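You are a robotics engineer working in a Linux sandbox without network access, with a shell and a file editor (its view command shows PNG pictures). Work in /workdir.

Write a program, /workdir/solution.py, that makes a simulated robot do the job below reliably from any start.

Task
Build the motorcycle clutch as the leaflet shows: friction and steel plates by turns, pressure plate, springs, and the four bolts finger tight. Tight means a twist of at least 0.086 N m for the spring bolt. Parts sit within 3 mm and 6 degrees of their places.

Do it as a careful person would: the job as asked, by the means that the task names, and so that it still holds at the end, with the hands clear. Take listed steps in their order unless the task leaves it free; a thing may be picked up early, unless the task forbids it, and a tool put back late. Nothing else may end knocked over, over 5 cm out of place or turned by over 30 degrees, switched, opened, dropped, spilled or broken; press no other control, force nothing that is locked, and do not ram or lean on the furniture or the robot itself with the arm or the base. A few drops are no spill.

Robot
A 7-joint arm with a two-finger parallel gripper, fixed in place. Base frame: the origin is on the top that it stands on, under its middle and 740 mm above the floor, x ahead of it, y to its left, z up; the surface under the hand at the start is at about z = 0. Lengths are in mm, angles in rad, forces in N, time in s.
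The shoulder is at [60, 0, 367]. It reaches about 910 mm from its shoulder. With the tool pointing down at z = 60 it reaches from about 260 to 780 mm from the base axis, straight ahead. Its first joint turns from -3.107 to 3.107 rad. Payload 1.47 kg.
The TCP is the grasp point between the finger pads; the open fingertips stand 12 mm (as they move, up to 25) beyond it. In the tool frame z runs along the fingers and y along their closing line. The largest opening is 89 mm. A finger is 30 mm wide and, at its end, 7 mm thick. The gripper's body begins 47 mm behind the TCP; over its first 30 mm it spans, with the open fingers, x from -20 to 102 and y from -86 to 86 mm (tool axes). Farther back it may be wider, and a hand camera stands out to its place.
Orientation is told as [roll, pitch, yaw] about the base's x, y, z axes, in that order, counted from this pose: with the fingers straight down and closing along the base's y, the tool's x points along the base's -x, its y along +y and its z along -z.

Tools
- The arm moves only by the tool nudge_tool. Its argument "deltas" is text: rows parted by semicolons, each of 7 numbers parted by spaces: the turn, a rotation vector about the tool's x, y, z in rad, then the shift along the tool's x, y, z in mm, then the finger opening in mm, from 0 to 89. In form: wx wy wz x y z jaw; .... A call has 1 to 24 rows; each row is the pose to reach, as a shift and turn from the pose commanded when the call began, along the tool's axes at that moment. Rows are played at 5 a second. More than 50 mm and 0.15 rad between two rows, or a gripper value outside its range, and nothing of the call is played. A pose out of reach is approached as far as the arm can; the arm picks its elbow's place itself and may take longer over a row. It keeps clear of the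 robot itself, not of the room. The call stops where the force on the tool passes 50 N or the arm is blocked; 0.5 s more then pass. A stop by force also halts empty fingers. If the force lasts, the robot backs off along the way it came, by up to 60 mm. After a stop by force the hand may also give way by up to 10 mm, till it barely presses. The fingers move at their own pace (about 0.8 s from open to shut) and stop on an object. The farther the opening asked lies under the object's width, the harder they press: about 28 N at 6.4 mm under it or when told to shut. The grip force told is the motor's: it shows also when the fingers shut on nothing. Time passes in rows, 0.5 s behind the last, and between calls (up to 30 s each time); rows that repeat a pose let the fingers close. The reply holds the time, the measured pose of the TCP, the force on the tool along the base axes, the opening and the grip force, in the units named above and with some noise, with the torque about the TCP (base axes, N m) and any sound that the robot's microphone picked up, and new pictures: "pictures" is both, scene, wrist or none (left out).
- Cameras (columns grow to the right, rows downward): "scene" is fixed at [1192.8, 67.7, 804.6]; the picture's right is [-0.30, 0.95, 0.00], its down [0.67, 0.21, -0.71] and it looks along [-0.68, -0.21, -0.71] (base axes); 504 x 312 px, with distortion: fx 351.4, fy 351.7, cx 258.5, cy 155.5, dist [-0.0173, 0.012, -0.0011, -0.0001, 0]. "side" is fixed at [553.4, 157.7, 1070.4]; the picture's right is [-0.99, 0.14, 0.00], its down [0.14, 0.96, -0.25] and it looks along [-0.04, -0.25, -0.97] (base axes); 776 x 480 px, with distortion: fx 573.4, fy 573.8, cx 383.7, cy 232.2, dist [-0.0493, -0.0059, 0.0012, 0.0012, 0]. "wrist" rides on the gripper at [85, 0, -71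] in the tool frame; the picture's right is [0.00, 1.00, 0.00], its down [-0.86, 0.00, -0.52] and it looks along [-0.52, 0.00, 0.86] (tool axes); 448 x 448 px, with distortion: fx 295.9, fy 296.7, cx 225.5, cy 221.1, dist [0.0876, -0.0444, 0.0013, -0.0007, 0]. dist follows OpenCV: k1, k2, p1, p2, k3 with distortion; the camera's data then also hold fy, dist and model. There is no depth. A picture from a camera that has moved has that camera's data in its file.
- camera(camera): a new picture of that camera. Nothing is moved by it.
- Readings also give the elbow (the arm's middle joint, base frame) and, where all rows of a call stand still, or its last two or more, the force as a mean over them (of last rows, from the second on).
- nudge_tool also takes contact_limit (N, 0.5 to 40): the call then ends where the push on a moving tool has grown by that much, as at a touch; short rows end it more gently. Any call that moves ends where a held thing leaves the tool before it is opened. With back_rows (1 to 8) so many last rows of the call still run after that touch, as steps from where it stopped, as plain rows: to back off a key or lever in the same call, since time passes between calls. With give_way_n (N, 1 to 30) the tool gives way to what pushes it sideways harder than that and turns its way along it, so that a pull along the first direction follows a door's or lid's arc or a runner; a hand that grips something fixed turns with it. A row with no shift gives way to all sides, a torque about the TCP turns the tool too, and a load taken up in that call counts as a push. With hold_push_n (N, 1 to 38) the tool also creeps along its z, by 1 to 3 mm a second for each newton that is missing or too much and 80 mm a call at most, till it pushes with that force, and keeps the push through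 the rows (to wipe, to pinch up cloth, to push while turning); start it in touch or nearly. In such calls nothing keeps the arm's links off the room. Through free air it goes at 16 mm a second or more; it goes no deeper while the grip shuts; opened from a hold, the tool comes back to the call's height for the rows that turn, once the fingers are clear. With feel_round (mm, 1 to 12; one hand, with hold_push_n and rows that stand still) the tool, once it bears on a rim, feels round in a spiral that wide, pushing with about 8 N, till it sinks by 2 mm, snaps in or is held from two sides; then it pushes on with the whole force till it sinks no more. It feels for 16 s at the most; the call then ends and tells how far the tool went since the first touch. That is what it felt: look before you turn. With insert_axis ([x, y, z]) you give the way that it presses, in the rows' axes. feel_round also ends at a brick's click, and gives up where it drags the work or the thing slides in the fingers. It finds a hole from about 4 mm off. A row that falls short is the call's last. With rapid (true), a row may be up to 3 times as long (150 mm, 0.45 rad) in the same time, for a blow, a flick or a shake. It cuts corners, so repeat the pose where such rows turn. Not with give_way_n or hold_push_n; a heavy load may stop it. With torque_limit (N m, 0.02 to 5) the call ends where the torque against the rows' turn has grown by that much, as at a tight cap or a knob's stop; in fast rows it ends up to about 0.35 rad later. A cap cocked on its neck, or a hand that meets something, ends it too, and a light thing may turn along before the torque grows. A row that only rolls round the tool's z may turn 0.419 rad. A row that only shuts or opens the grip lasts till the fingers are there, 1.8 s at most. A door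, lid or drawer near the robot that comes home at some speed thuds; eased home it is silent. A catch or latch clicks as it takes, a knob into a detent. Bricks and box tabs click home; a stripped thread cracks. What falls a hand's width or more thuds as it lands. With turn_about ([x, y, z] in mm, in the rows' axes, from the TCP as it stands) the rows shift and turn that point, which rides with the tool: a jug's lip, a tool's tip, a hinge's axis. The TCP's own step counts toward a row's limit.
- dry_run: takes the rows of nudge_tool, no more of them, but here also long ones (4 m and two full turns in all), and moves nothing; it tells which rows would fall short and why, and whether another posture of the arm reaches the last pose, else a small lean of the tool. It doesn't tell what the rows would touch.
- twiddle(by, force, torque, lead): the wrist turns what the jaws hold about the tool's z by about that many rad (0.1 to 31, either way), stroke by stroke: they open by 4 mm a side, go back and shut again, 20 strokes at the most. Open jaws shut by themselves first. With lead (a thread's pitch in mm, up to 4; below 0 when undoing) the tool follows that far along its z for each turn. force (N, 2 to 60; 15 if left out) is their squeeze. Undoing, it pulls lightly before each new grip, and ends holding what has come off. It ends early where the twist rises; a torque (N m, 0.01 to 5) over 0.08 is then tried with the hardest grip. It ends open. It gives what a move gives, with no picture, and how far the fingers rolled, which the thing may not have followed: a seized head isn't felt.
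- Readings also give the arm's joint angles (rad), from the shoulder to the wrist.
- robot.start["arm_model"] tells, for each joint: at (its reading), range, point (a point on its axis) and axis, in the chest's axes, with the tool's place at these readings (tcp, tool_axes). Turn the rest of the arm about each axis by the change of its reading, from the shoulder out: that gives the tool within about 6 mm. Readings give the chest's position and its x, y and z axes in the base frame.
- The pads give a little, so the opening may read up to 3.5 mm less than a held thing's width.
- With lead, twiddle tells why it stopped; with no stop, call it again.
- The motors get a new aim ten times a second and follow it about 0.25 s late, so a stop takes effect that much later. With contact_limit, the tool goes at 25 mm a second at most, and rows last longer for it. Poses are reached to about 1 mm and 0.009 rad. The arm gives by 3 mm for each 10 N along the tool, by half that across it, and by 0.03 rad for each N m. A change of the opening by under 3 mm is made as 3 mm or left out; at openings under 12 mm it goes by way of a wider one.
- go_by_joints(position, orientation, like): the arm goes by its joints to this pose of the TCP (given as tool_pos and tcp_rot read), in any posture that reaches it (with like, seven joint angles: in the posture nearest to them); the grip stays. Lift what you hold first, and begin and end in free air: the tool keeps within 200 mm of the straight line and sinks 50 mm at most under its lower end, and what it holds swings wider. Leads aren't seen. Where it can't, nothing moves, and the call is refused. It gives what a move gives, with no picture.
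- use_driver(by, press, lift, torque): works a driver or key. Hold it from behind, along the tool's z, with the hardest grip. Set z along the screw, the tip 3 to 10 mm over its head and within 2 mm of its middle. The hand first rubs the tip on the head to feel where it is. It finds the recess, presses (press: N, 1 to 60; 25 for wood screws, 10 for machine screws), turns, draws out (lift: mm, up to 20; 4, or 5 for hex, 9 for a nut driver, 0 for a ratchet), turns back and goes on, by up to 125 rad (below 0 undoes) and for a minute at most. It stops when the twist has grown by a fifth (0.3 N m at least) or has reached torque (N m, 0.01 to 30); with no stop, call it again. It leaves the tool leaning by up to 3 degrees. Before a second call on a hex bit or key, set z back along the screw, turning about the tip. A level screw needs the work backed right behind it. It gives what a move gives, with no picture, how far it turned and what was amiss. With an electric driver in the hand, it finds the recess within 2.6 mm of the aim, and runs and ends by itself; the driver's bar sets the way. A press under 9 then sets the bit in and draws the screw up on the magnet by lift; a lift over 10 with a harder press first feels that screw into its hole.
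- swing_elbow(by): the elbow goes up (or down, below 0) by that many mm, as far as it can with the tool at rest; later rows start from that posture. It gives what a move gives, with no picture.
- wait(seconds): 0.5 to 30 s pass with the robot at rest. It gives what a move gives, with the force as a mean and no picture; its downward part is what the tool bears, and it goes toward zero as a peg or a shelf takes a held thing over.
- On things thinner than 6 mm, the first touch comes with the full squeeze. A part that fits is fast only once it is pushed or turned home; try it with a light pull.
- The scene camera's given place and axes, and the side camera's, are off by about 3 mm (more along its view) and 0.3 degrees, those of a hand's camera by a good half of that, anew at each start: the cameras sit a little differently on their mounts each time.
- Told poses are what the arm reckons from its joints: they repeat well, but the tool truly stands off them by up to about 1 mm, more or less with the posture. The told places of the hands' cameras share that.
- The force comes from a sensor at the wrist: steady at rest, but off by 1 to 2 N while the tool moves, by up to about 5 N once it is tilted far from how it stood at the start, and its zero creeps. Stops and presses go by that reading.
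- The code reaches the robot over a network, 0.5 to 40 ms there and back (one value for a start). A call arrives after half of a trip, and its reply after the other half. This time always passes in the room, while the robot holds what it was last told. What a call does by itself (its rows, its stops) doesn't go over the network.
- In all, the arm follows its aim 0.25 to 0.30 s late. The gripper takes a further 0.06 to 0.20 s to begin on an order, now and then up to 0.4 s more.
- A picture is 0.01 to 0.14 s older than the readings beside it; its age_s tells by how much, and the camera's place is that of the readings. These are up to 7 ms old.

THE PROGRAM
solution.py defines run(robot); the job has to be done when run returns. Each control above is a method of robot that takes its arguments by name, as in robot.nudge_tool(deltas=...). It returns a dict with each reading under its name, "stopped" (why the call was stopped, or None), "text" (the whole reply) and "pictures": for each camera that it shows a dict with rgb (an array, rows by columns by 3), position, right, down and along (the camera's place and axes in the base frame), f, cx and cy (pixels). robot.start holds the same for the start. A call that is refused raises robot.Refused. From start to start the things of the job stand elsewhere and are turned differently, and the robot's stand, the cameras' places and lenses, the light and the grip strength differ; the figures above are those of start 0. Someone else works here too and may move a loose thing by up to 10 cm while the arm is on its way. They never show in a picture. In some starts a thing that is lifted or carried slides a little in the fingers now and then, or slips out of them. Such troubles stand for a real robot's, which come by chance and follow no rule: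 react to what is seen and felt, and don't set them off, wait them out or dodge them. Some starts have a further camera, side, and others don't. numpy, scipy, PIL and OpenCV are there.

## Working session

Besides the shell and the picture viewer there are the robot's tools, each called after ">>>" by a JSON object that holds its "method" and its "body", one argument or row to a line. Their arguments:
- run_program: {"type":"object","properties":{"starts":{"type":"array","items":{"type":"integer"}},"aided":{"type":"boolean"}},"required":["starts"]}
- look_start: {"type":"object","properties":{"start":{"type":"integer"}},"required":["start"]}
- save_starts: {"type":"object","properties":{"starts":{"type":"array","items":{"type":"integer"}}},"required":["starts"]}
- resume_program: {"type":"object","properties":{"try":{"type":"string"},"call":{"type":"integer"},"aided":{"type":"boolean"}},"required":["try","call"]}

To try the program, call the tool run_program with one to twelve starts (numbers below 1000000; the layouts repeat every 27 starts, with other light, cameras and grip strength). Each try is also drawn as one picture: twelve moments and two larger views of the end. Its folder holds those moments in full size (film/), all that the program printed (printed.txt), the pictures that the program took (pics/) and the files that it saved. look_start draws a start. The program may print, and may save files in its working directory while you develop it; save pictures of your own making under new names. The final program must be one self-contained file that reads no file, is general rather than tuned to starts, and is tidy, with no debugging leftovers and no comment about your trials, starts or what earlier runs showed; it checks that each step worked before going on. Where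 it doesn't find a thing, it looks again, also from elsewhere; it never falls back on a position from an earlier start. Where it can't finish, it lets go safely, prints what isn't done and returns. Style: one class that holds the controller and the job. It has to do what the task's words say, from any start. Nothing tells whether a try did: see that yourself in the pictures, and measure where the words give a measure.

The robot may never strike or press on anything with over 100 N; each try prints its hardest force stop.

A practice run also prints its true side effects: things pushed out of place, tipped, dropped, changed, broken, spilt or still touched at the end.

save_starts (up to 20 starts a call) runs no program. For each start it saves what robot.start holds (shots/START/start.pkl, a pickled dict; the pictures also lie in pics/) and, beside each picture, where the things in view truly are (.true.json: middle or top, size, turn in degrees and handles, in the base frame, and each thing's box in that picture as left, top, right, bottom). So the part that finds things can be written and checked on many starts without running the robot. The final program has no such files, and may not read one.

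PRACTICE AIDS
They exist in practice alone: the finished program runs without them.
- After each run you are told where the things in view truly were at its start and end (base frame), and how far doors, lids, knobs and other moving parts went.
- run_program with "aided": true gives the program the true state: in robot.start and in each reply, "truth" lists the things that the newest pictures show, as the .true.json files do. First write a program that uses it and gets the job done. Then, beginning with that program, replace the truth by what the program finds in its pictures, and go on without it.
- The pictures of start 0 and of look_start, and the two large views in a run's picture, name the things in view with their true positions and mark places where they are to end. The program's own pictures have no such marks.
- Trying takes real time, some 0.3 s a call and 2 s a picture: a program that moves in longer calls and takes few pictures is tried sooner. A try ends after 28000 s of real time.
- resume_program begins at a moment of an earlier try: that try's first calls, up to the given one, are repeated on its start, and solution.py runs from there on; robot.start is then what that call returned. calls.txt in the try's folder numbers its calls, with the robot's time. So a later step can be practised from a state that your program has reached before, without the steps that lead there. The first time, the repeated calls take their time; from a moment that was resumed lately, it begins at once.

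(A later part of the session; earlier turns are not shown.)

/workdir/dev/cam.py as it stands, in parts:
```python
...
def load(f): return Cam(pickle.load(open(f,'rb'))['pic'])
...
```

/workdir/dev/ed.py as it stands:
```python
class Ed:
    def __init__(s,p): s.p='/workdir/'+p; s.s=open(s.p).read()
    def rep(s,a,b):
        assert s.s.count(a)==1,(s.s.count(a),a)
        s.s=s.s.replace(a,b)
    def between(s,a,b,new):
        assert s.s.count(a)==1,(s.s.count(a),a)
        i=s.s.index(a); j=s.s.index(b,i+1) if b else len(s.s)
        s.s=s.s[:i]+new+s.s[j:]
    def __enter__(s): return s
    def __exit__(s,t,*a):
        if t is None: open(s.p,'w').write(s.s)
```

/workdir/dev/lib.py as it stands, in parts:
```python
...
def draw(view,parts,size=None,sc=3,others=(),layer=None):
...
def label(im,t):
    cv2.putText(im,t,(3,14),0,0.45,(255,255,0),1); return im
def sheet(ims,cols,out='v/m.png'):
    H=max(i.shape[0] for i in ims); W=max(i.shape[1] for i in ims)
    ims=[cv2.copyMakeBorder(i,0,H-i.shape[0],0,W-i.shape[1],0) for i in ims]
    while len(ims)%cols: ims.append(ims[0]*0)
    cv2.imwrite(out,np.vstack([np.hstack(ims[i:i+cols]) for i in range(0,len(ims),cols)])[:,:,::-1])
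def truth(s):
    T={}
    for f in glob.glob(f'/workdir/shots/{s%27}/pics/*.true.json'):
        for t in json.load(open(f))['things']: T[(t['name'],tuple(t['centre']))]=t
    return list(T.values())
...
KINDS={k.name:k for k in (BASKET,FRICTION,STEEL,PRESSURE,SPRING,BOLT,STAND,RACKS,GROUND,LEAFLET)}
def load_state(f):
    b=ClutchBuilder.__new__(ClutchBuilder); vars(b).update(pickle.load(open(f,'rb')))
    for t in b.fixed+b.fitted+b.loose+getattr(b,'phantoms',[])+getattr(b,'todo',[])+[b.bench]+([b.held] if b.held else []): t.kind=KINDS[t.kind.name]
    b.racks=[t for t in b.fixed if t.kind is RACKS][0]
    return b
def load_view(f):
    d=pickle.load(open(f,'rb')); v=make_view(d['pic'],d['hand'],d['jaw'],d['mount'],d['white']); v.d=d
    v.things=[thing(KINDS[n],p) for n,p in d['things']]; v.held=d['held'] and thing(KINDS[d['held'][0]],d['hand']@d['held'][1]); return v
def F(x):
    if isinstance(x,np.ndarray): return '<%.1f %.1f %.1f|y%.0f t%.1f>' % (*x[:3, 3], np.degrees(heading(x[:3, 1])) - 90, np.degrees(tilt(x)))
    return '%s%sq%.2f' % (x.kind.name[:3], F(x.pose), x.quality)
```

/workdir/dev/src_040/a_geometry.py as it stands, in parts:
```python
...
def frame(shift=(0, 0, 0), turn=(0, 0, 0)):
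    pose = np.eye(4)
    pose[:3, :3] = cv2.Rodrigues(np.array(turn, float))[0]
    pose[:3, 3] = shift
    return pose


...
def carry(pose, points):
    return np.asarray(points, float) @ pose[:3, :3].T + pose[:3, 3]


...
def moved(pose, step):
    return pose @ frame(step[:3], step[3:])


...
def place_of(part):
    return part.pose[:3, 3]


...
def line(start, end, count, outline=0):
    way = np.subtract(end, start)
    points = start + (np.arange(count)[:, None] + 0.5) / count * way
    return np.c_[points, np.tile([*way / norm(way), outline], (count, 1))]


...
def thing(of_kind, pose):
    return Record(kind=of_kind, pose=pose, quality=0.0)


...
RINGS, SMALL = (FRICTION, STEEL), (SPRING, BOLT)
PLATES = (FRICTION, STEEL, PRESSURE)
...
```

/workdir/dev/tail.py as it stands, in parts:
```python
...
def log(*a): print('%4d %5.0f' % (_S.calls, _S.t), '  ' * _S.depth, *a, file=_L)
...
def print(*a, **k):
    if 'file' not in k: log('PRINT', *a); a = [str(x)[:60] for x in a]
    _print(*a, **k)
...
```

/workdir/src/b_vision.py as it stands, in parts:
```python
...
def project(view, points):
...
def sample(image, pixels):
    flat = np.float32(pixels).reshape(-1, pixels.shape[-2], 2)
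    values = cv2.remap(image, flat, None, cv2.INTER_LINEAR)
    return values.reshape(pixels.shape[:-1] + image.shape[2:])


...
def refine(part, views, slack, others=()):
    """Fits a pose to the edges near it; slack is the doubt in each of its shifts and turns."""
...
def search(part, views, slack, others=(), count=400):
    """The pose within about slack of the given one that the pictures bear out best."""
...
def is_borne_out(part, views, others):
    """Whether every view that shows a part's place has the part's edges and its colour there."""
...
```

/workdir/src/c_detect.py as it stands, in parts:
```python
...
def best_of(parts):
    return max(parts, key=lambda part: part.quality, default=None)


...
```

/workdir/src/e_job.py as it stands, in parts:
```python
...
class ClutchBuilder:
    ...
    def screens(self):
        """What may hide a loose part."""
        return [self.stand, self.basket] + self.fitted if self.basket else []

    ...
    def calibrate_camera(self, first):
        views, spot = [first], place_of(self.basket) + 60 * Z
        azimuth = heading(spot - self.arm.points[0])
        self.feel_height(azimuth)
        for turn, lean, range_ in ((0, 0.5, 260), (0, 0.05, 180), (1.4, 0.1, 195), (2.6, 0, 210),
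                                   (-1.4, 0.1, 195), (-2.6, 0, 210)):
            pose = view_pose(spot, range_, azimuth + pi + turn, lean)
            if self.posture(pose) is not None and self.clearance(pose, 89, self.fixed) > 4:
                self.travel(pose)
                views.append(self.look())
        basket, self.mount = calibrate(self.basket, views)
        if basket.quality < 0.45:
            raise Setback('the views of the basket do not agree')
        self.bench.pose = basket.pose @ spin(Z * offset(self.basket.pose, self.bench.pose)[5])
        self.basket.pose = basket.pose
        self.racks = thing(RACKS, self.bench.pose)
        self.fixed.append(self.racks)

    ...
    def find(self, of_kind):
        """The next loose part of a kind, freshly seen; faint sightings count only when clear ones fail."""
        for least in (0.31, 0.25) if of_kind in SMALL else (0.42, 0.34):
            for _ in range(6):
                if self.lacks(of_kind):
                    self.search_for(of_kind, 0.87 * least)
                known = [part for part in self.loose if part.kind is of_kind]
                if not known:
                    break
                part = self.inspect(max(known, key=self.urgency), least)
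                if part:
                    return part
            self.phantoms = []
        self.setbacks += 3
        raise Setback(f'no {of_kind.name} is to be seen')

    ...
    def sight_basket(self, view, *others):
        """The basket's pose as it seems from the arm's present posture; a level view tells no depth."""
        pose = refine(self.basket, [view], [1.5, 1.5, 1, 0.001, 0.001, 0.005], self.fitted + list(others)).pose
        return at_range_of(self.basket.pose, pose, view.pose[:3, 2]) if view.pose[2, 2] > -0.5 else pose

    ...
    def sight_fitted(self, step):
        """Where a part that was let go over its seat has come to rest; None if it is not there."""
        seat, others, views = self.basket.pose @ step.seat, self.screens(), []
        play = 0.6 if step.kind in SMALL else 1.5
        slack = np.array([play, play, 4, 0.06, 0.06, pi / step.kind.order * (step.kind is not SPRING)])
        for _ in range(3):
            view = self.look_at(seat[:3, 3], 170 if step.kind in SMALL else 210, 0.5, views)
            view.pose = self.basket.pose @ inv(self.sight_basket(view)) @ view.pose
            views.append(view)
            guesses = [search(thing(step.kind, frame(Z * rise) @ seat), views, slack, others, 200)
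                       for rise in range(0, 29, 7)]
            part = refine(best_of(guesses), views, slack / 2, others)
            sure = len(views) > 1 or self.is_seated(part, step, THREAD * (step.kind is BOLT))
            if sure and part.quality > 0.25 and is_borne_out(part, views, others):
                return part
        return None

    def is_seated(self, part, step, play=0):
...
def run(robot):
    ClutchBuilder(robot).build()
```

```bash
cd /workdir; sed -i 's/if basket.quality < 0.45:/if basket.quality < 0.58:/' src/e_job.py; cat > dev/t43.py <<'E'
import sys,re
exec(open('/workdir/dev/lib.py').read())
from multiprocessing import Pool
def cases(run):
    states=sorted(int(re.findall(r'state(\d+)',f)[0]) for f in glob.glob(run+'/state*.pkl'))
    for l in open(run+'/log.txt'):
        if ' sight_fitted ' in l and 'RAISED' not in l:
            call=int(l.split()[0]); n=int(re.findall(r' v(\d+)',l)[-1]); s=max(c for c in states if c<call)
            ns=[]
            while pickle.load(open(run+'/v%03d.pkl'%n,'rb'))['call']>s: ns.insert(0,n); n-=1
            yield s,ns,l.strip()
def f(run):
  out=[]
  for s,ns,l in cases(run):
    b=load_state(run+'/state%d.pkl'%s); step=b.pending.step; step.kind=KINDS[step.kind.name]
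    if step.kind not in RINGS: continue
    views=[load_view(run+'/v%03d.pkl'%n) for n in ns]
    for v in views: v.pose=b.basket.pose@inv(b.sight_basket(v))@v.pose
    seat=b.basket.pose@step.seat; others=b.screens()
    T=views[0].d['truth']
    if not T: continue
    T=T['things'] if isinstance(T,dict) else T
    ts=[t for t in T if t['name']==step.kind.name and norm((np.array(t['centre'])-seat[:3,3])[:2])<30]
    t=max(ts,key=lambda t:t['centre'][2]) if ts else None
    play=1.5; slack=np.array([play, play, 4, 0.06, 0.06, pi/8])
    vs=views[:1]
    free=refine(best_of([search(thing(step.kind, frame(Z * rise) @ seat), vs, slack, others, 200) for rise in range(0, 29, 7)]),vs,slack/2,others)
    sl=np.array([1.2,1.2,1.2,0,0,pi/8])
    se=refine(search(thing(step.kind,seat),vs,sl,others,200),vs,np.array([.7,.7,.7,.005,.005,.03]),others)
    out.append('%s s%d v%d k%d seat z%.0f true %s t%s | free %s | seated %s dq %.2f %s'%(run[5:],s,ns[0],len(b.fitted),seat[2,3],t and t['centre'][2],t and t['tilt'],F(free),F(se),free.quality-se.quality,is_borne_out(se,vs,others)))
  return out
with Pool(2) as p:
    for r in p.imap(f,sorted(glob.glob('runs/03[7-9]_*')+glob.glob('runs/040_*'))):
        for l in r: print(l,flush=True)
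E
OMP_NUM_THREADS=1 timeout 560 python3 dev/t43.py > v/t43.txt; wc -l v/t43.txt; python3 - <<'E'
import re,numpy as np
R=[]
for l in open('/workdir/v/t43.txt'):
    m=re.search(r'k(\d) seat z(\d+) true (\S+) t(\S+) \| free (\w+)<.*q([-\d.]+) \| seated .*q([-\d.]+) dq (\S+) (\w+)',l)
    k,sz,tz,tt,kind,qf,qs,dq,b=m.groups()
    ok=tz!='None' and abs(float(tz)-float(sz))<2 and float(tt)<2
    R.append((ok,kind,int(k),float(qf),float(qs),float(dq),b,l))
for kind in('fri','ste'):
    A=np.array([r[3:6] for r in R if r[0] and r[1]==kind]); print(kind,len(A)); print(np.percentile(A,[0,5,50,95,100],axis=0).round(2))
for r in R:
    if not r[0] or r[5]>0.06 or r[6]!='True': print(r[-1][:190].strip())
E
```

```text
292 v/t43.txt
fri 160
[[ 0.53  0.52 -0.02]
 [ 0.55  0.55 -0.01]
 [ 0.61  0.6   0.  ]
 [ 0.67  0.67  0.01]
 [ 0.69  0.68  0.03]]
ste 125
[[ 0.32  0.3  -0.07]
 [ 0.34  0.36 -0.03]
 [ 0.44  0.45  0.  ]
 [ 0.54  0.54  0.02]
 [ 0.56  0.56  0.02]]
038_start66 s145 v40 k3 seat z58 true 53.0 t0 | free ste<479.6 -172.4 57.5|y-226 t1.0>q0.37 | seated ste<479.7 -172.7 58.3|y-226 t0.1>q0.38 dq -0.01 False
038_start69 s113 v32 k2 seat z56 true 51.0 t0 | free fri<509.9 116.3 60.3|y-25 t2.8>q0.20 | seated fri<509.1 115.8 56.4|y20 t0.1>q0.17 dq 0.03 False
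039_start73 s137 v34 k2 seat z57 true 55.0 t0 | free fri<478.7 -172.7 57.8|y-225 t0.3>q0.61 | seated fri<478.7 -172.7 57.9|y-225 t0.1>q0.61 dq 0.00 True
039_start77 s56 v18 k0 seat z51 true 74.0 t0 | free fri<509.4 115.7 75.4|y-11 t0.1>q0.69 | seated fri<512.8 117.0 50.7|y21 t0.0>q0.10 dq 0.59 False
039_start83 s178 v46 k4 seat z60 true 74.0 t3 | free fri<477.6 -169.4 57.3|y-239 t4.1>q0.12 | seated fri<475.7 -172.7 60.2|y-190 t0.0>q0.05 dq 0.07 False
040_start112 s347 v138 k1 seat z54 true 56.0 t0 | free ste<508.2 116.9 55.8|y-3 t0.5>q0.45 | seated ste<507.6 117.1 54.5|y-1 t0.1>q0.48 dq -0.03 True
040_start112 s376 v145 k2 seat z56 true 59.0 t0 | free fri<508.1 117.5 59.6|y-0 t1.2>q0.56 | seated fri<508.2 116.8 58.4|y1 t0.2>q0.51 dq 0.04 True
```

```bash
cd /workdir; python3 - <<'E'
exec(open('/workdir/dev/ed.py').read())
with Ed('src/e_job.py') as e:
    e.rep("""            part = refine(best_of(guesses), views, slack / 2, others)
""","""            part = refine(best_of(guesses), views, slack / 2, others)
            if step.kind in PLATES:
                flat = slack * [0.8, 0.8, 0.3, 0, 0, 1]
                flat = refine(search(thing(step.kind, seat), views, flat, others), views, flat / 2, others)
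                part = flat if flat.quality > part.quality - 0.05 else part
""")
    e.rep("(0.42, 0.34):","(0.36, 0.3):")
E
dev/lg 040_start91 215 | awk '/===== bolt/{f=1} f' | grep -v 'plan_release\|twiddle' | head -150 | cut -c1-215
```

```text
 446   665  ===== bolt 12
 450   673  search_for  [bol<641.9 -88.6 12.6|y-242 t5.2>q0.30 bol<666.7 -116.5 15.7|y-73 t2.0>q0.27 bol<590.1 -4.3 12.5|y-138 t15.3>q0.25 bol<526.0 -15.7 16.0|y-58 t51.5>q0.47] (8s)
 457   692  inspect bol<526.7 -17.7 14.2|y-229 t0.8>q0.52  
 457   692  plan_grasp {cost=0.30 least=4 depth=7.00 width=14 opening=20 pose=<526.6 -17.3 43.3|y-199 t0.8> touch=False total=0.70}  
 471   712  pick  [12.10 bol<-0.0 0.0 29.6|y30 t0.1>q0.00 [-0.   0.5 -0.   2.2  0.   0.4  0.3]] 
 472   713    measure_held bol<526.3 -17.6 29.7|y-229 t0.5>q0.20 [bol<-0.0 -0.4 29.7|y30 t0.2>q0.20 12.10 v108 true-est [-0.3 -1.4  0.3] tilt 0] 
 476   718    measure_held bol<417.5 -205.9 129.5|y-240 t0.1>q0.20 [bol<0.1 -0.7 29.7|y29 t0.3>q0.20 12.10 v109 true-est [-0.5 -1.1  0.5] tilt 1] 
 478   720    measure_held bol<417.3 -206.9 112.8|y-240 t0.1>q0.12 [bol<0.2 -0.8 29.8|y29 t0.3>q0.12 12.10 v110 true-est [-0.3 -1.1  0.2] tilt 1] 
 481   723      * nudge_tool stopped in row 6: the force on the tool changed by as much a [416.6, -206.2, 132.9] F [0.4, 0.9, -0.1] w 12.1 
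 481   723    feel_in  <416.6 -206.2 132.9|y-211 t0.3> 
 484   727  place  [<416.5 -206.5 165.2|y-210 t0.2> 0 [-0.5  0.1 -0.   2.5 -0.   0.6  0. ]] 
 487   730  sight_fitted bol<416.4 -206.6 101.4|y-241 t1.7>q0.39 v111 
 509   888  tighten  [0.09 0.11 0.14 0.16 0.19] 
 513   893  sight_fitted bol<416.8 -206.9 97.2|y-249 t3.9>q0.40 v113 
 513   893  ===== bolt 13
 521   905  inspect bol<642.1 -88.6 10.9|y27 t0.2>q0.33  (3s)
 521   905  plan_grasp {cost=0.10 least=4 depth=7.00 width=14 opening=20 pose=<642.2 -88.6 40.0|y-183 t0.2> touch=False total=4.88}  
 533   925  pick  [12.10 bol<-0.0 -0.0 28.9|y-210 t0.1>q0.00 [-0.2  0.8  0.   1.7 -0.   0.6 -0.1]] 
 534   926    measure_held bol<641.6 -88.5 27.1|y28 t0.4>q0.13 [bol<0.2 -0.0 29.1|y-210 t0.3>q0.13 12.10 v118 true-est [-0.6 -1.5 -1.1] tilt 0] 
 538   931    measure_held bol<444.5 -233.8 129.1|y-0 t0.3>q0.14 [bol<0.0 0.2 29.0|y-210 t0.4>q0.14 12.10 v119 true-est [-0.5 -0.2 -1.1] tilt 1] 
 540   933    measure_held bol<447.6 -236.9 108.6|y0 t0.1>q0.15 [bol<4.7 1.6 32.9|y-210 t0.5>q0.15 12.10 v120 true-est [-3.6  2.9  2.4] tilt 1] 
 542   935      * nudge_tool stopped in row 5: the force on the tool changed by as much a [441.4, -229.3, 138.6] F [0.0, 0.6, 0.0] w 12.1 
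 545   938      * nudge_tool stopped in row 5: the force on the tool changed by as much a [440.4, -230.1, 138.7] F [-0.6, 0.7, 0.0] w 12.1 
 550   943      * nudge_tool stopped in row 5: the force on the tool changed by as much a [440.5, -231.0, 138.4] F [-0.4, 0.7, -0.7] w 12.1 
 550   943    feel_in  <440.5 -231.0 138.4|y-210 t0.5> 
 551   944    * nudge_tool  [440.5, -231.0, 138.5] F [-0.3, 0.6, -0.6] w 18.7 {'heard': 'thud'}
 553   946  place  [<440.3 -230.7 170.6|y-210 t0.5> 0 [-0.5  0.2 -0.   2.3  0.   0.6 -0. ]] 
 560   961  sight_fitted  v123 
 560   961  PRINT Setback: the bolt is not in its seat.
 560   961  ===== bolt 13
 587  1067  search_for  [bol<590.1 -4.3 12.5|y-138 t15.3>q0.25 bol<666.6 -116.4 11.0|y-257 t1.3>q0.33 bol<400.8 -155.7 77.6|y-59 t77.5>q0.28] (76s)
 591  1091  inspect   (6s)
 595  1105  search_for  [bol<590.1 -4.3 12.5|y-138 t15.3>q0.25 bol<666.6 -116.4 11.0|y-257 t1.3>q0.33 bol<349.9 -266.6 10.6|y62 t69.8>q0.30] (3s)
 603  1120  inspect   
 620  1192  search_for  [bol<590.1 -4.3 12.5|y-138 t15.3>q0.25 bol<666.6 -116.4 11.0|y-257 t1.3>q0.33 bol<401.3 -256.4 79.7|y59 t80.9>q0.30] (50s)
 625  1214  inspect   
 638  1266  search_for  [bol<590.1 -4.3 12.5|y-138 t15.3>q0.25 bol<666.6 -116.4 11.0|y-257 t1.3>q0.33 bol<454.7 -272.2 82.1|y-259 t87.2>q0.28] (37s)
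 642  1282  inspect   (6s)
 664  1375  search_for  [bol<590.1 -4.3 12.5|y-138 t15.3>q0.25 bol<666.6 -116.4 11.0|y-257 t1.3>q0.33 bol<420.9 -258.1 86.1|y-113 t88.7>q0.27] (62s)
 669  1397  inspect   
 735  1637  search_for  [bol<590.1 -4.3 12.5|y-138 t15.3>q0.25 bol<666.6 -116.4 11.0|y-257 t1.3>q0.33] (117s)
 743  1653  inspect bol<666.7 -116.5 11.4|y47 t2.0>q0.34  
 743  1653  plan_grasp {cost=0.49 least=4 depth=7.00 width=14 opening=20 pose=<667.4 -115.7 40.5|y-163 t2.0> touch=False total=3.93}  
 755  1670  pick  [12.10 bol<0.1 0.0 29.2|y-210 t0.2>q0.00 [-0.2  0.9 -0.   1.5 -0.   0.7 -0.5]] 
 756  1671    measure_held bol<667.0 -116.7 27.3|y47 t1.7>q0.17 [bol<0.4 0.4 29.4|y-210 t0.2>q0.17 12.10 v206 true-est [-1.  -0.3 -0.3] tilt 1] 
 760  1676    measure_held bol<445.0 -234.2 129.7|y0 t0.2>q0.19 [bol<0.2 0.4 29.2|y-210 t0.2>q0.19 12.10 v207 true-est [-1.   0.2 -0.7] tilt 2] 
 762  1678    measure_held bol<447.1 -235.8 108.5|y0 t0.3>q0.13 [bol<4.4 0.7 32.8|y-210 t0.2>q0.13 12.10 v208 true-est [-4.1  1.8  3.5] tilt 3] 
 764  1680      * nudge_tool stopped in row 6: the force on the tool changed by as much a [441.0, -231.1, 137.6] F [-0.2, 0.9, 0.5] w 12.1 
 764  1680    feel_in  <441.0 -231.1 137.6|y-210 t0.4> 
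 767  1684  place  [<440.9 -231.0 169.7|y-209 t0.2> 0 [-0.5  0.2 -0.   2.3  0.   0.6 -0. ]] 
 774  1699  sight_fitted  v211 
 774  1699  PRINT Setback: the bolt is not in its seat.
 774  1699  ===== bolt 13
 805  1828  search_for  [bol<590.1 -4.3 12.5|y-138 t15.3>q0.25 bol<415.5 -229.4 82.5|y42 t33.2>q0.40 bol<385.9 -181.9 80.9|y-10 t57.1>q0.28] (86s)
 809  1849  inspect bol<413.7 -228.7 79.3|y5 t8.1>q0.34  (6s)
 809  1849  plan_grasp {cost=6.71 least=4 depth=7.00 width=14 opening=20 pose=<408.4 -237.1 108.8|y-145 t8.1> touch=False total=11.22}  
 824  1876  pick  [16.80 bol<11.5 0.0 28.7|y-150 t0.2>q0.00 [-0.6  0.3  0.   2.3 -0.   0.7 -1.2]] 
 825  1877    measure_held bol<414.1 -228.6 95.4|y5 t8.1>q0.25 [bol<12.4 -1.3 29.4|y-150 t0.3>q0.25 16.80 v230 true-est [-0.1 -2.4  2.6] tilt 57] 
 829  1882    measure_held bol<443.8 -234.4 130.7|y-60 t0.2>q0.22 [bol<12.5 -0.9 29.4|y-150 t0.4>q0.22 16.80 v231 true-est [-1.8 -0.6  2.3] tilt 56] 
 831  1884    measure_held bol<444.7 -233.7 112.0|y-60 t0.2>q0.16 [bol<12.7 -0.9 29.6|y-150 t0.5>q0.16 16.80 v232 true-est [-1.7 -0.3  3. ] tilt 56] 
 837  1889    feel_in  <432.7 -227.8 132.0|y-211 t0.3> 
 840  1893  place  [<433.1 -227.5 162.8|y-211 t0.4> 0 [-0.5  0.2 -0.1  2.4  0.   0.6 -0. ]] 
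 843  1896  sight_fitted bol<443.7 -234.0 102.2|y-250 t5.9>q0.28 v233 
 849  1924  tighten RAISED Setback('the fingers lost the bolt')
 849  1924  PRINT Setback: the fingers lost the bolt.
 858  1941  sight_fitted  v237 
 858  1941  PRINT Setback: the bolt is not in its seat.
 858  1941  ===== bolt 13
 866  1968  search_for  [bol<590.1 -4.3 12.5|y-138 t15.3>q0.25 bol<385.9 -181.9 80.9|y-10 t57.1>q0.28 bol<532.1 -337.6 11.9|y-87 t0.7>q0.34] (24s)
 870  1990  inspect   (5s)
 935  2229  search_for  [bol<590.1 -4.3 12.5|y-138 t15.3>q0.25 bol<532.1 -337.6 11.9|y-87 t0.7>q0.34] (117s)
 943  2243  inspect bol<533.4 -340.7 15.7|y-260 t71.3>q0.45  
 943  2243  plan_grasp {cost=9.26 least=1.50 depth=2.50 width=19 opening=25 pose=<536.7 -331.6 38.0|y-264 t41.7> touch=True total=28.67}  
 959  2264    * nudge_tool stopped in row 8: the force on the tool changed by as much a [536.6, -331.7, 37.6] F [0.2, 0.6, -0.4] w 25.0 
 961  2266  pick  [18.70 bol<-8.0 -0.0 22.4|y4 t68.1>q0.00 [-0.2  0.8 -0.3  1.9 -1.1  0.6  2. ]] 
 962  2267    measure_held bol<533.4 -340.8 31.3|y-261 t71.6>q0.35 [bol<-8.1 -0.1 22.4|y4 t68.0>q0.35 18.70 v278 true-est [-1.4 -0.2 -0.3] tilt 110] 
 966  2274    measure_held bol<444.2 -180.0 129.6|y-165 t0.2>q0.35 [bol<-8.3 0.0 22.1|y4 t67.9>q0.35 18.70 v279 true-est [-0.2 -1.   0.4] tilt 2] 
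 968  2276    measure_held bol<445.6 -181.7 113.5|y-165 t0.1>q0.32 [bol<-8.4 0.2 22.1|y4 t67.8>q0.32 18.70 v280 true-est [-0.6 -0.3 -0.5] tilt 2] 
 970  2279      * nudge_tool stopped in row 4: the force on the tool changed by as much a [465.6, -169.7, 107.7] F [0.2, 1.0, -0.2] w 18.7 
 975  2284      * nudge_tool stopped in row 6: the force on the tool changed by as much a [465.2, -168.7, 103.5] F [0.1, 0.8, -0.2] w 18.7 
 975  2284    feel_in  <465.2 -168.7 103.5|y-154 t68.0> 
 978  2287  place  [<474.6 -164.5 128.0|y-154 t68.0> 0 [-0.   1.1 -0.1  1.3 -0.5  1.9 -0.4]] 
 982  2293  sight_fitted bol<444.0 -179.8 102.5|y-226 t0.5>q0.35 v281 
1007  2462  tighten  [0.21 0.16 0.12 0.05 0.00 0.20 0.21] 
1011  2466  sight_fitted bol<444.0 -179.8 97.3|y-254 t2.9>q0.39 v283 
1011  2466  ===== bolt 14
1032  2542    POSTURE [0.11, 0.03, -0.03, 2.45, -1.03, 1.06, 2.37] [-0.255, 0.031, 0.337, 2.452, -1.037, 1.072, 2.372]
1075  2680  search_for  [bol<590.1 -4.3 12.5|y-138 t15.3>q0.25] (99s)
1082  2697  inspect bol<590.3 -4.7 11.3|y-68 t11.4>q0.36  
1082  2697  plan_grasp {cost=0.38 least=4 depth=7.00 width=14 opening=20 pose=<594.7 -8.4 39.8|y-159 t11.4> touch=False total=0.40}  
1098  2718  pick  [12.10 bol<0.1 0.0 29.5|y-90 t0.6>q0.00 [-0.1  0.7  0.   1.8  0.1  0.8 -0.5]] 
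1099  2718    measure_held bol<590.9 -5.0 27.0|y-68 t11.1>q0.21 [bol<-0.0 0.1 29.4|y-90 t0.6>q0.21 12.10 v318 true-est [ 0.1 -1.   0. ] tilt 7] 
1103  2723    measure_held bol<444.4 -233.7 129.5|y-120 t0.3>q0.20 [bol<-0.1 0.6 29.3|y-90 t0.6>q0.20 12.10 v319 true-est [-0.4 -0.3 -0.5] tilt 6] 
1105  2725    measure_held bol<444.7 -233.9 112.9|y-120 t0.3>q0.11 [bol<-0.1 0.5 29.3|y-90 t0.5>q0.11 12.10 v320 true-est [-0.7 -0.1  0.1] tilt 6] 
1107  2728      * nudge_tool stopped in row 5: the force on the tool changed by as much a [444.2, -233.4, 134.9] F [-0.3, -2.0, -0.9] w 12.1 
1107  2728    feel_in  <444.2 -233.4 134.9|y-211 t0.3> 
1110  2732  place  [<443.9 -232.8 167.4|y-211 t0.5> 0 [-0.5  0.2 -0.   2.3  0.   0.6 -0. ]] 
1113  2736  sight_fitted bol<443.3 -233.5 101.4|y-240 t1.3>q0.32 v321 
1141  2905  tighten  [-0.01 0.13 0.18 0.19 0.19] 
1145  2910  sight_fitted bol<443.9 -233.9 97.3|y-250 t3.5>q0.36 v323 
1145  2910  ===== bolt 15
1165  2977  search_for  [bol<350.0 -266.6 10.5|y30 t67.7>q0.29] (36s)
1173  2994  inspect   
1238  3237  search_for  [] (123s)
1246  3270  search_for  [bol<350.0 -267.5 8.6|y65 t78.6>q0.25] (17s)
1255  3287  inspect bol<350.1 -266.7 9.9|y63 t71.8>q0.30  
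1255  3287  plan_grasp   
1255  3287  plan_grasp   (3s)
1255  3287  plan_grasp   (3s)
1255  3287  PRINT Setback: there is no way to take the bolt.
1255  3287  ===== bolt 15
1277  3397  search_for  [bol<350.1 -266.7 9.9|y63 t71.8>q-9.00 bol<395.5 -252.5 82.5|y-160 t89.8>q0.29] (69s)
1283  3419  inspect   (4s)
1308  3547  search_for  [bol<350.1 -266.7 9.9|y63 t71.8>q-9.00 bol<282.3 -188.7 12.2|y49 t79.0>q0.28] (71s)
1315  3561  inspect   
1382  3772  search_for  [bol<350.1 -266.7 9.9|y63 t71.8>q-9.00] (99s)
1390  3788  inspect bol<349.9 -266.5 9.8|y62 t71.0>q0.31  
1390  3788  plan_grasp   
1390  3788  plan_grasp   
1390  3788  plan_grasp   (3s)
1390  3788  PRINT Setback: there is no way to take the bolt.
1390  3788  ===== bolt 15
1453  4038  search_for  [bol<349.9 -266.5 9.8|y62 t71.0>q-9.00] (123s)
1461  4052  inspect   
1528  4299  search_for  [] (125s)
1536  4335  search_for  [bol<350.0 -267.1 8.9|y64 t77.0>q0.25] (20s)
1544  4351  inspect bol<350.0 -266.7 9.0|y63 t73.5>q0.31  
1544  4351  plan_grasp   
1544  4351  plan_grasp   
1544  4351  plan_grasp   (3s)
1544  4351  PRINT Setback: there is no way to take the bolt.
1544  4351  ===== bolt 15
1607  4608  search_for  [bol<350.0 -266.7 9.0|y63 t73.5>q-9.00] (132s)
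1616  4621  inspect   
1641  4750  search_for  [bol<283.1 -189.4 11.9|y48 t79.1>q0.32] (78s)
1649  4766  inspect   
1716  4983  search_for  [] (108s)
1724  5004  search_for  [bol<350.0 -266.2 11.6|y62 t69.5>q0.23] (13s)
1732  5024  inspect bol<350.0 -266.8 9.5|y62 t70.7>q0.33  
1732  5024  plan_grasp   
1732  5024  plan_grasp   (3s)
1732  5024  plan_grasp   (3s)
1732  5024  PRINT Setback: there is no way to take the bolt.
1732  5024  ===== bolt 15
1758  5155  search_for  [bol<350.0 -266.8 9.5|y62 t70.7>q-9.00 bol<281.5 -187.4 15.4|y35 t79.0>q0.32] (73s)
1766  5171  inspect   
1832  5386  search_for  [bol<350.0 -266.8 9.5|y62 t70.7>q-9.00] (105s)
1841  5404  inspect   
1905  5642  search_for  [] (119s)
1913  5676  search_for  [bol<349.9 -267.4 8.3|y64 t77.3>q0.26] (19s)
```

```bash
cd /workdir; cat > dev/t44.py <<'E'
import sys
exec(open('/workdir/dev/lib.py').read())
run=sys.argv[1]; ims=[]
for n in sys.argv[2:]:
    v=load_view(f'runs/{run}/v%03d.pkl'%int(n))
    if v.held: ims+=[label(draw(v,[v.held],size=110,sc=3),n)]; ims[-1]=np.vstack([ims[-1],cv2.getRectSubPix(cv2.resize(np.uint8(np.clip(v.rgb,0,255)),None,fx=3,fy=3,interpolation=cv2.INTER_CUBIC),(330,330),tuple((project(v,place_of(v.held))*3).tolist()))])
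    else: ims.append(label(draw(v,[t for t in v.things if t.kind in SMALL],sc=1.47),n))
sheet(ims,4)
E
python3 dev/t44.py 040_start91 118 119 120 208; dev/lg 040_start91 | grep -n 'calibrate_camera'
```

```text
3:  27    44  calibrate_camera  [bas<444.2 -206.8 0.1|y-225 t0.0>q0.55 [-1.3 -0.2  0.1 -1.9 -1.  -0.1]] 
```

View /workdir/v/m.png

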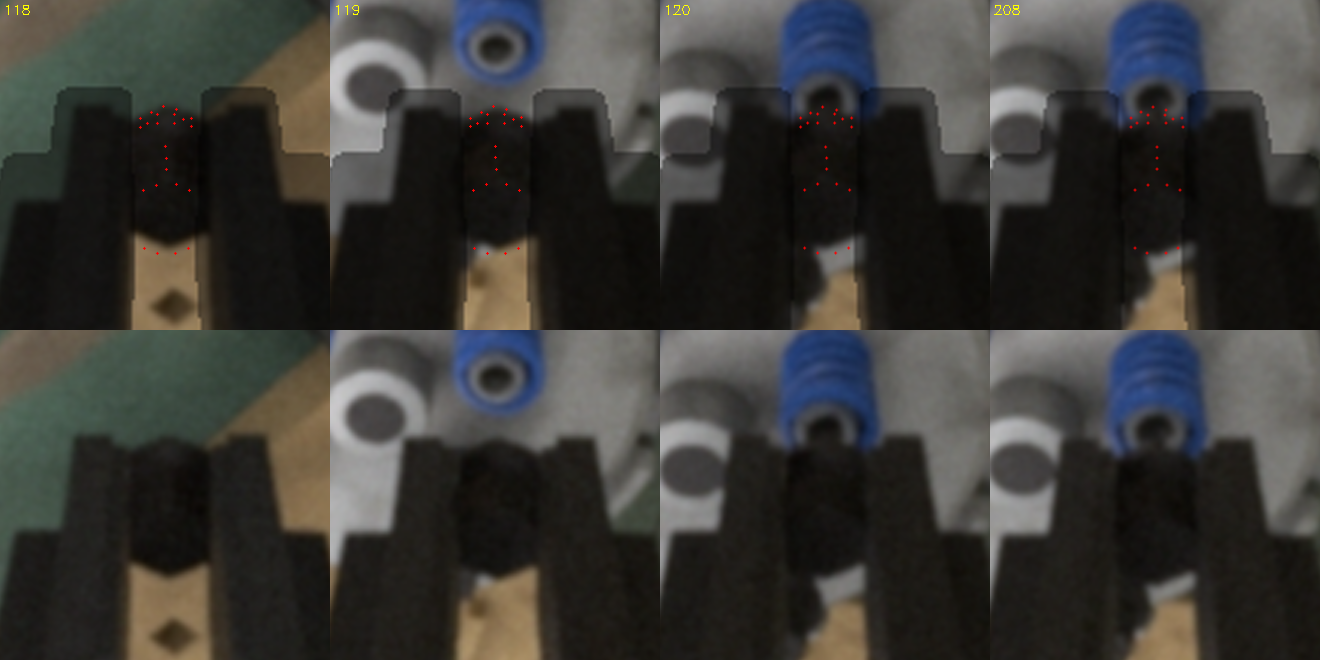

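```bash
cd /workdir; cat > dev/t45.py <<'E'
import re,glob,numpy as np
np.set_printoptions(precision=1,suppress=True)
N={}
for f in sorted(glob.glob('runs/03[0-9]_*/log.txt')+glob.glob('runs/04*/log.txt')):
    prev=None;k=0
    for l in open(f):
        m=re.search(r'pick  \[[\d.]+ (\w+)<(\S+) (\S+) ([^|]+)\|',l)
        if m: prev=(np.array(m.groups()[1:],float),0,None,None);k=0
        m=re.search(r'measure_held (\w+)<.*\[\w+<(\S+) (\S+) ([^|]+)\|.*?q([-\d.]+) ([\d.]+) v(\d+)(?: true-est \[(.*?)\])?',l)
        if m and prev:
            k+=1; p=np.array(m.groups()[1:4],float); e=m.group(8) and np.array(m.group(8).split(),float)
            d=np.linalg.norm(p-prev[0]); key=(m.group(1),min(k,3)); N[key]=N.get(key,0)+1
            if d>1.8 and m.group(1) in('bol','spr'): print(f[5:-8],m.group(1),'k',k,'v'+m.group(7),'d',p-prev[0],'q',prev[1],m.group(5),'err',prev[2],e)
            prev=(p,float(m.group(5)),e)
print(N)
E
python3 dev/t45.py
```

```text
037_start58 spr k 2 v87 d [-1.3  1.3 -1.3] q 0.25 0.24 err [-1.   0.5 -0.9] [-2.5 -0.4 -0.4]
039_start85 spr k 1 v86 d [1.2 2.  1.1] q 0 0.32 err None [-0.8  0.5 -1.8]
040_start107 bol k 1 v139 d [0.6 3.5 0.5] q 0 0.18 err None [ 3.9  1.9 -4.7]
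040_start91 bol k 3 v120 d [4.7 1.4 3.9] q 0.14 0.15 err [-0.5 -0.2 -1.1] [-3.6  2.9  2.4]
040_start91 bol k 3 v208 d [4.2 0.3 3.6] q 0.19 0.13 err [-1.   0.2 -0.7] [-4.1  1.8  3.5]
{('fri', 1): 181, ('fri', 2): 163, ('ste', 1): 130, ('fri', 3): 162, ('ste', 2): 124, ('ste', 3): 124, ('pre', 1): 40, ('pre', 2): 39, ('pre', 3): 39, ('spr', 1): 158, ('spr', 2): 153, ('spr', 3): 156, ('bol', 1): 174, ('bol', 2): 149, ('bol', 3): 149}
```

```bash
cd /workdir; dev/lg 040_start91 215 | awk '$1>=1246 && $1<=1256' ; python3 - <<'E'
exec(open('/workdir/dev/lib.py').read())
import re
b=load_state('runs/040_start91/state1255.pkl')
for t in b.loose: print(F(t), carry(inv(b.bench.pose),place_of(t)), carry(inv(b.bench.pose),place_of(t)+10*t.pose[:3,2]))
vs=[]
for f in sorted(glob.glob('runs/040_start91/v3[5-9]*.pkl')):
    d=pickle.load(open(f,'rb'))
    if 1240<=d['call']<=1255: vs.append(f)
ims=[label(draw(load_view(f),[t for t in b.loose],sc=1.4),f[-8:]) for f in vs]
sheet(ims,2)
E
```

```text
1246  3270  search_for  [bol<350.0 -267.5 8.6|y65 t78.6>q0.25] (17s)
1255  3287  inspect bol<350.1 -266.7 9.9|y63 t71.8>q0.30  
1255  3287  plan_grasp   
1255  3287  plan_grasp   (3s)
1255  3287  plan_grasp   (3s)
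1255  3287  PRINT Setback: there is no way to take the bolt.
1255  3287  ===== bolt 15
bol<350.1 -266.7 9.9|y63 t71.8>q-9.00 [ -24.35 -108.84    9.72] [-27.17 -99.77   6.59]
```

View /workdir/v/m.png

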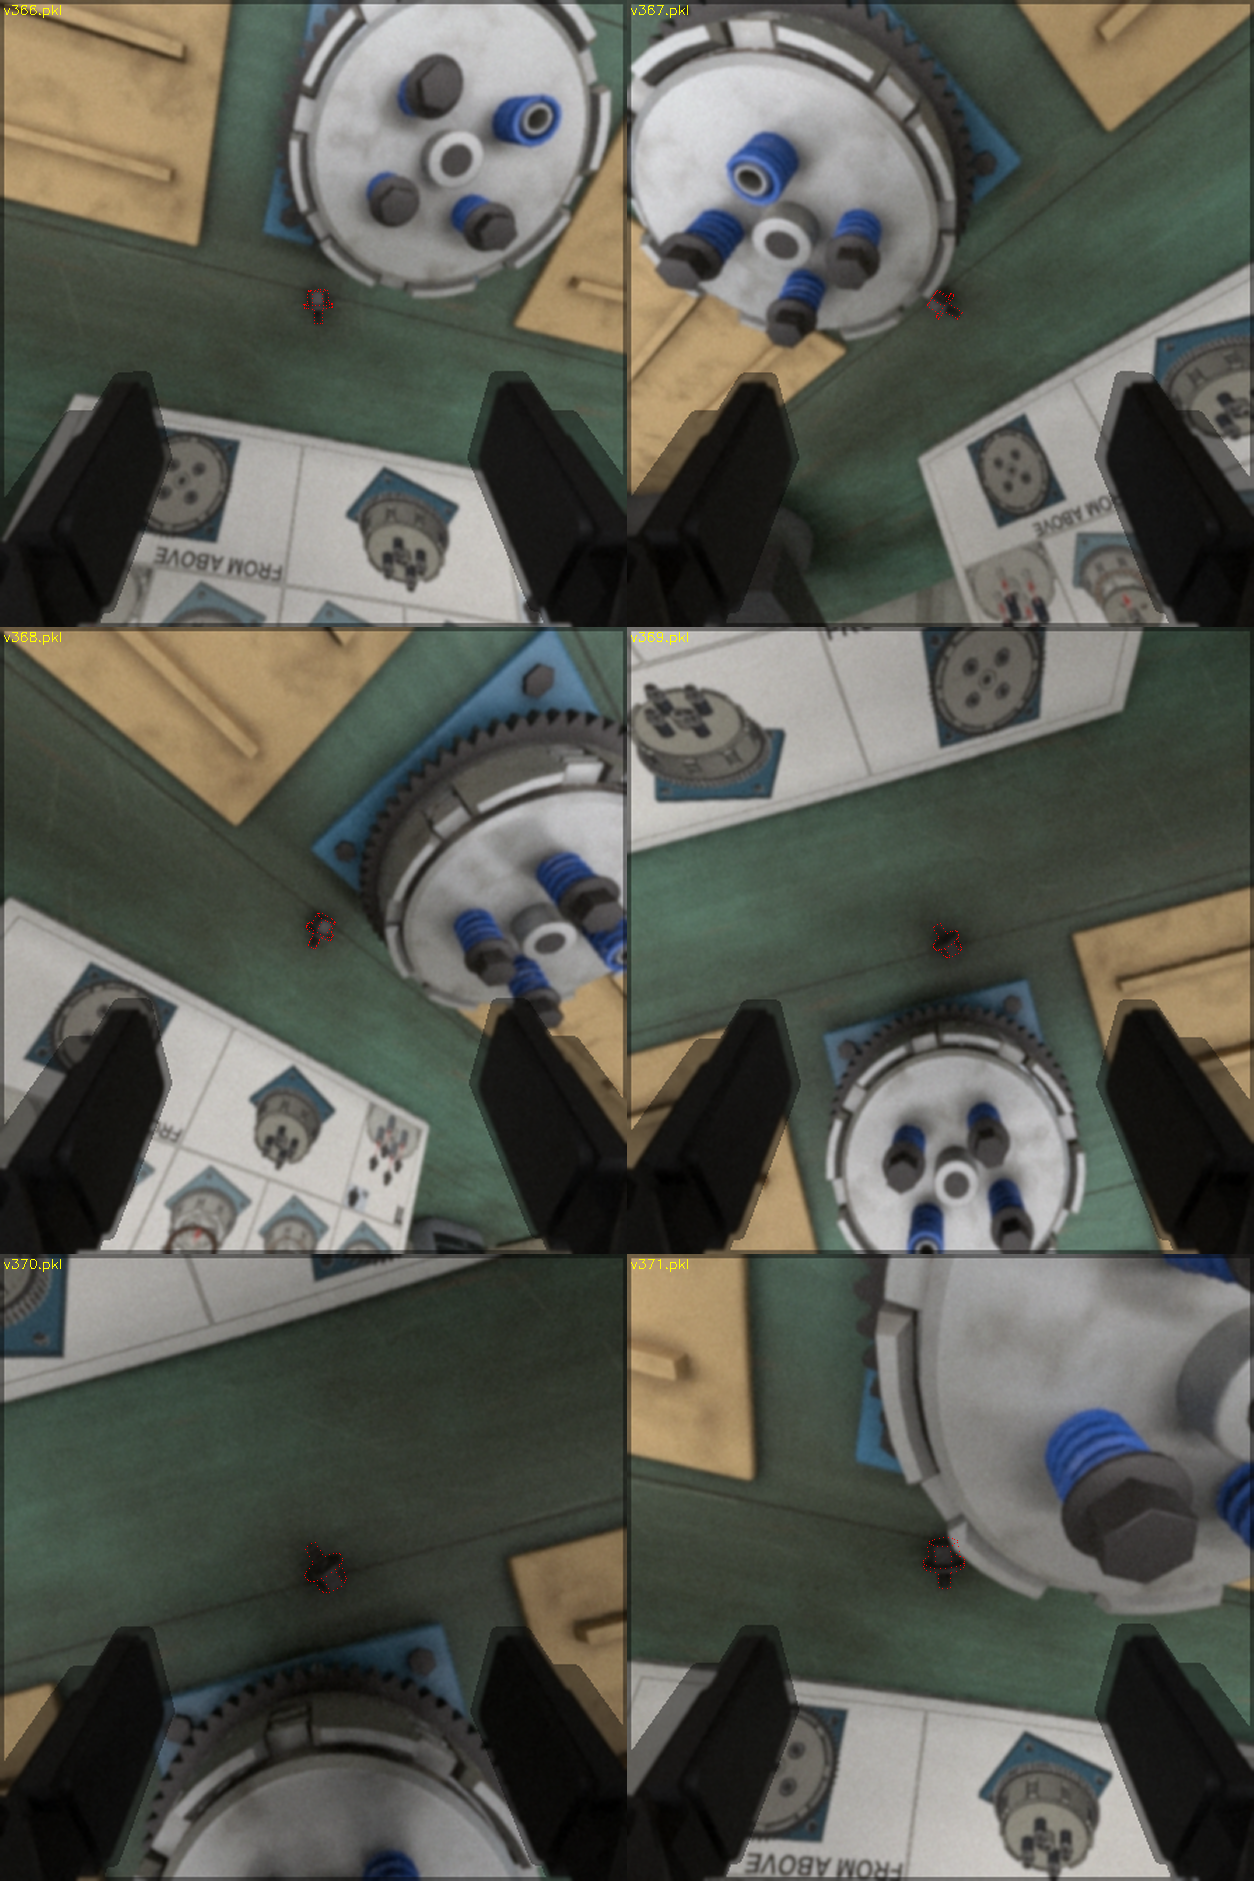

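```bash
cd /workdir; python3 - <<'E'
exec(open('/workdir/dev/lib.py').read())
print(set(t['name'] for s in range(27) for t in truth(s)))
seen={}
import re
for run in sorted(glob.glob('runs/03[7-9]_*')+glob.glob('runs/040_*')):
    s=int(run.split('start')[1])%27
    if s in seen: continue
    st=sorted(int(re.findall(r'state(\d+)',f)[0]) for f in glob.glob(run+'/state*.pkl'))[1]
    b=load_state(run+'/state%d.pkl'%st); seen[s]=run
    v=load_view(run+'/v003.pkl'); v.pose=moved(v.told,b.mount)
    u,w=np.meshgrid(np.arange(-330,330,2.),np.arange(-400,120,2.))
    g=carry(b.bench.pose,np.dstack([u,w,0*u]))
    im=np.uint8(np.clip(sample(v.rgb,project(v,g)),0,255))
    cv2.line(im,(0,146),(330,146),(255,0,0),1)
    seen[s]=label(im,'%d %s'%(s,run[5:]))
sheet([seen[k] for k in sorted(seen)],5)
E
```

```text
{'friction plate', 'pressure plate', 'clutch spring', 'steel plate', 'spring bolt'}
```

View /workdir/v/m.png

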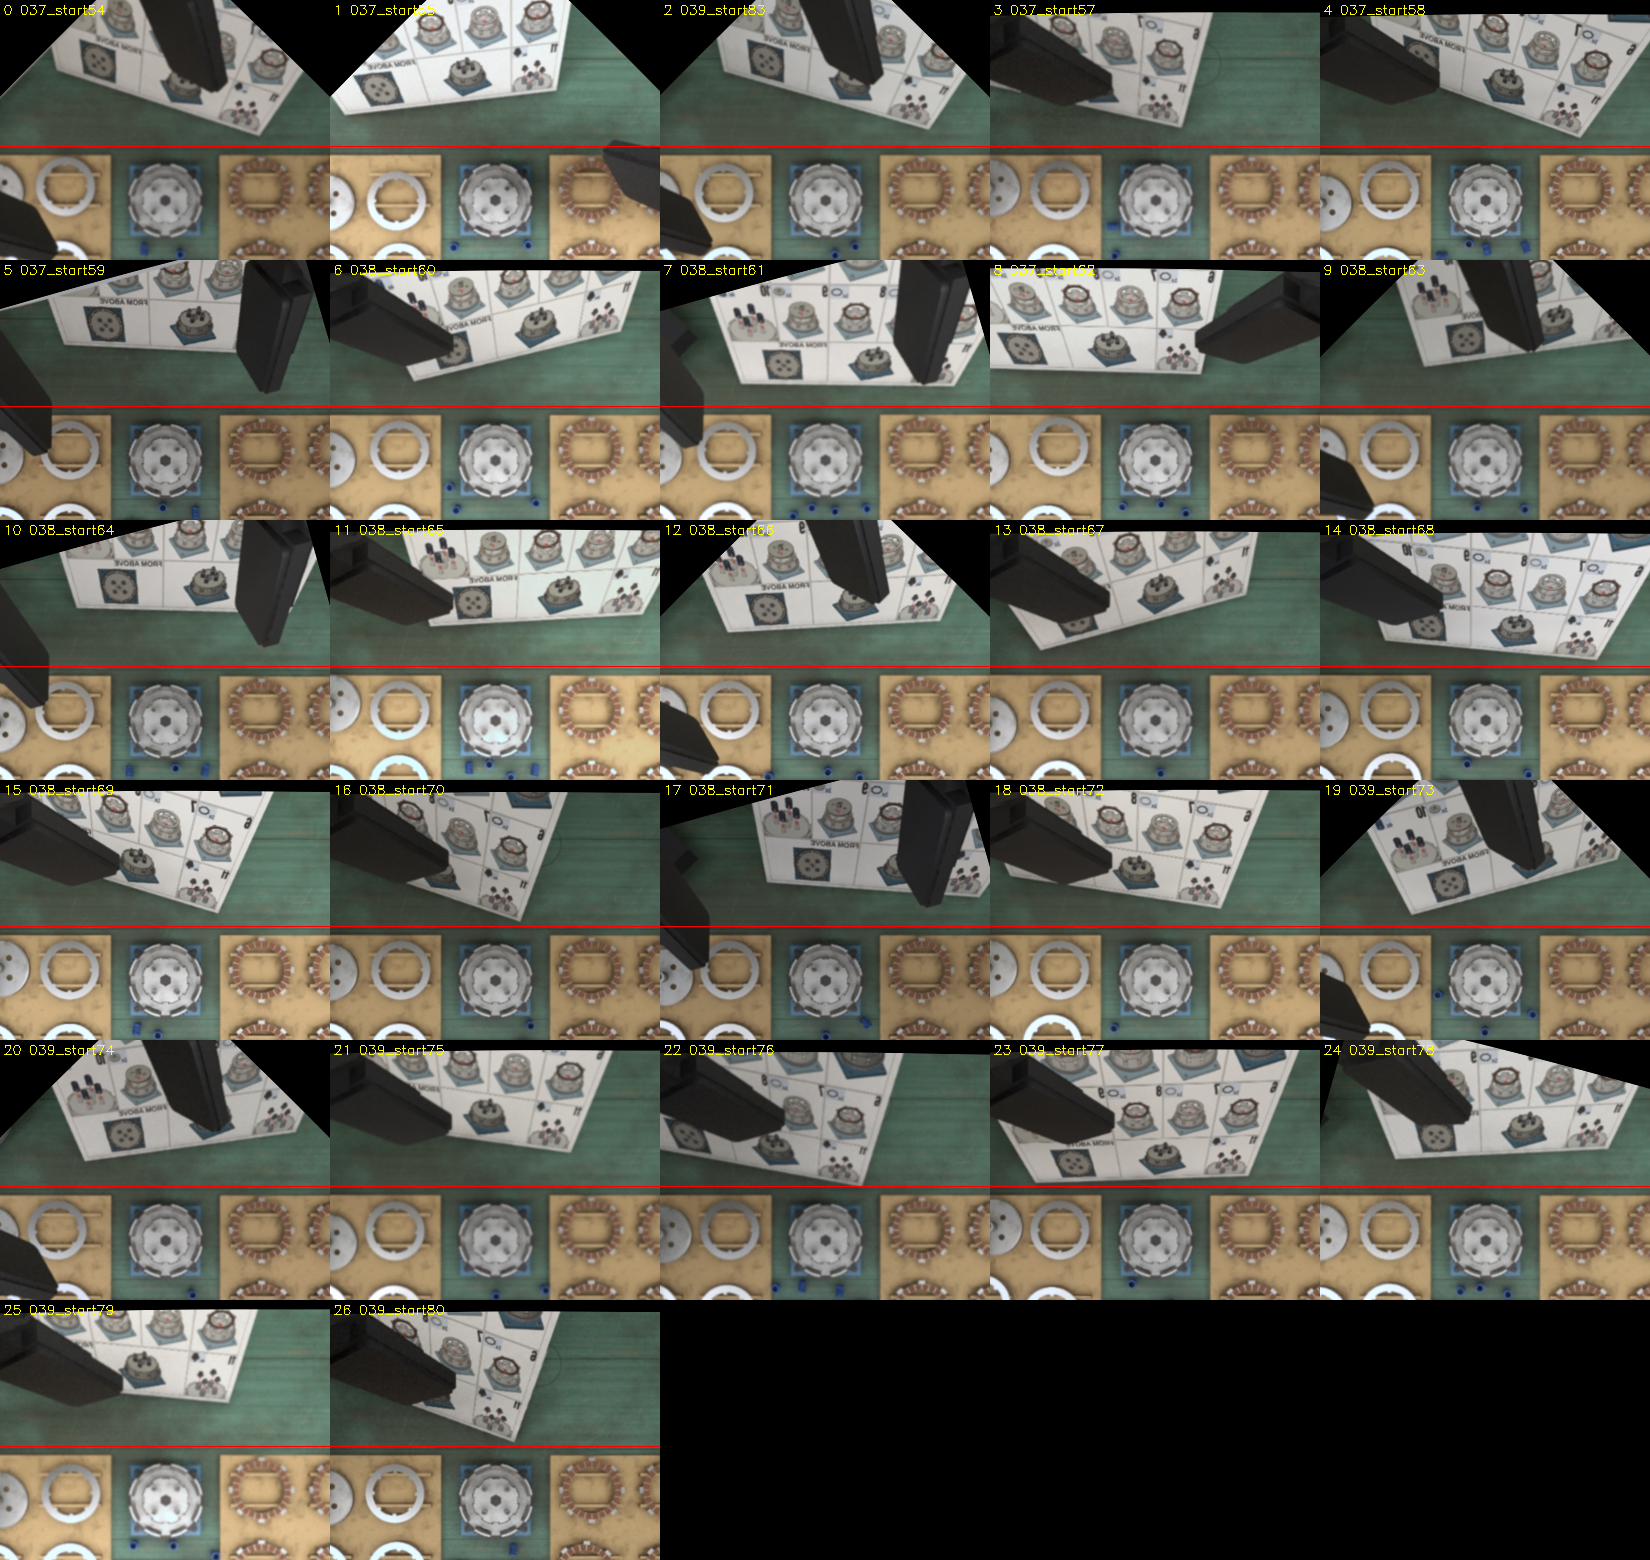

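```bash
cd /workdir; python3 - <<'E'
import cv2,numpy as np
a=cv2.imread('shots/0/pics/'+sorted(f for f in __import__('os').listdir('shots/0/pics') if 'scene' in f and f.endswith('png'))[0]); b=cv2.imread('shots/0/pics/'+sorted(f for f in __import__('os').listdir('shots/0/pics') if 'side' in f and f.endswith('png'))[0])
a=cv2.resize(a,None,fx=3,fy=3,interpolation=cv2.INTER_CUBIC); b=cv2.resize(b,None,fx=2,fy=2,interpolation=cv2.INTER_CUBIC)
a=cv2.copyMakeBorder(a,0,0,0,b.shape[1]-a.shape[1],0)
cv2.imwrite('v/m.png',np.vstack([a,b])); print(a.shape,b.shape)
E
ls shots/0/pics
```

```text
(936, 1552, 3) (960, 1552, 3)
000_scene.json
000_scene.png
000_scene.true.json
000_side.json
000_side.png
000_side.true.json
000_wrist.json
000_wrist.png
000_wrist.true.json
```

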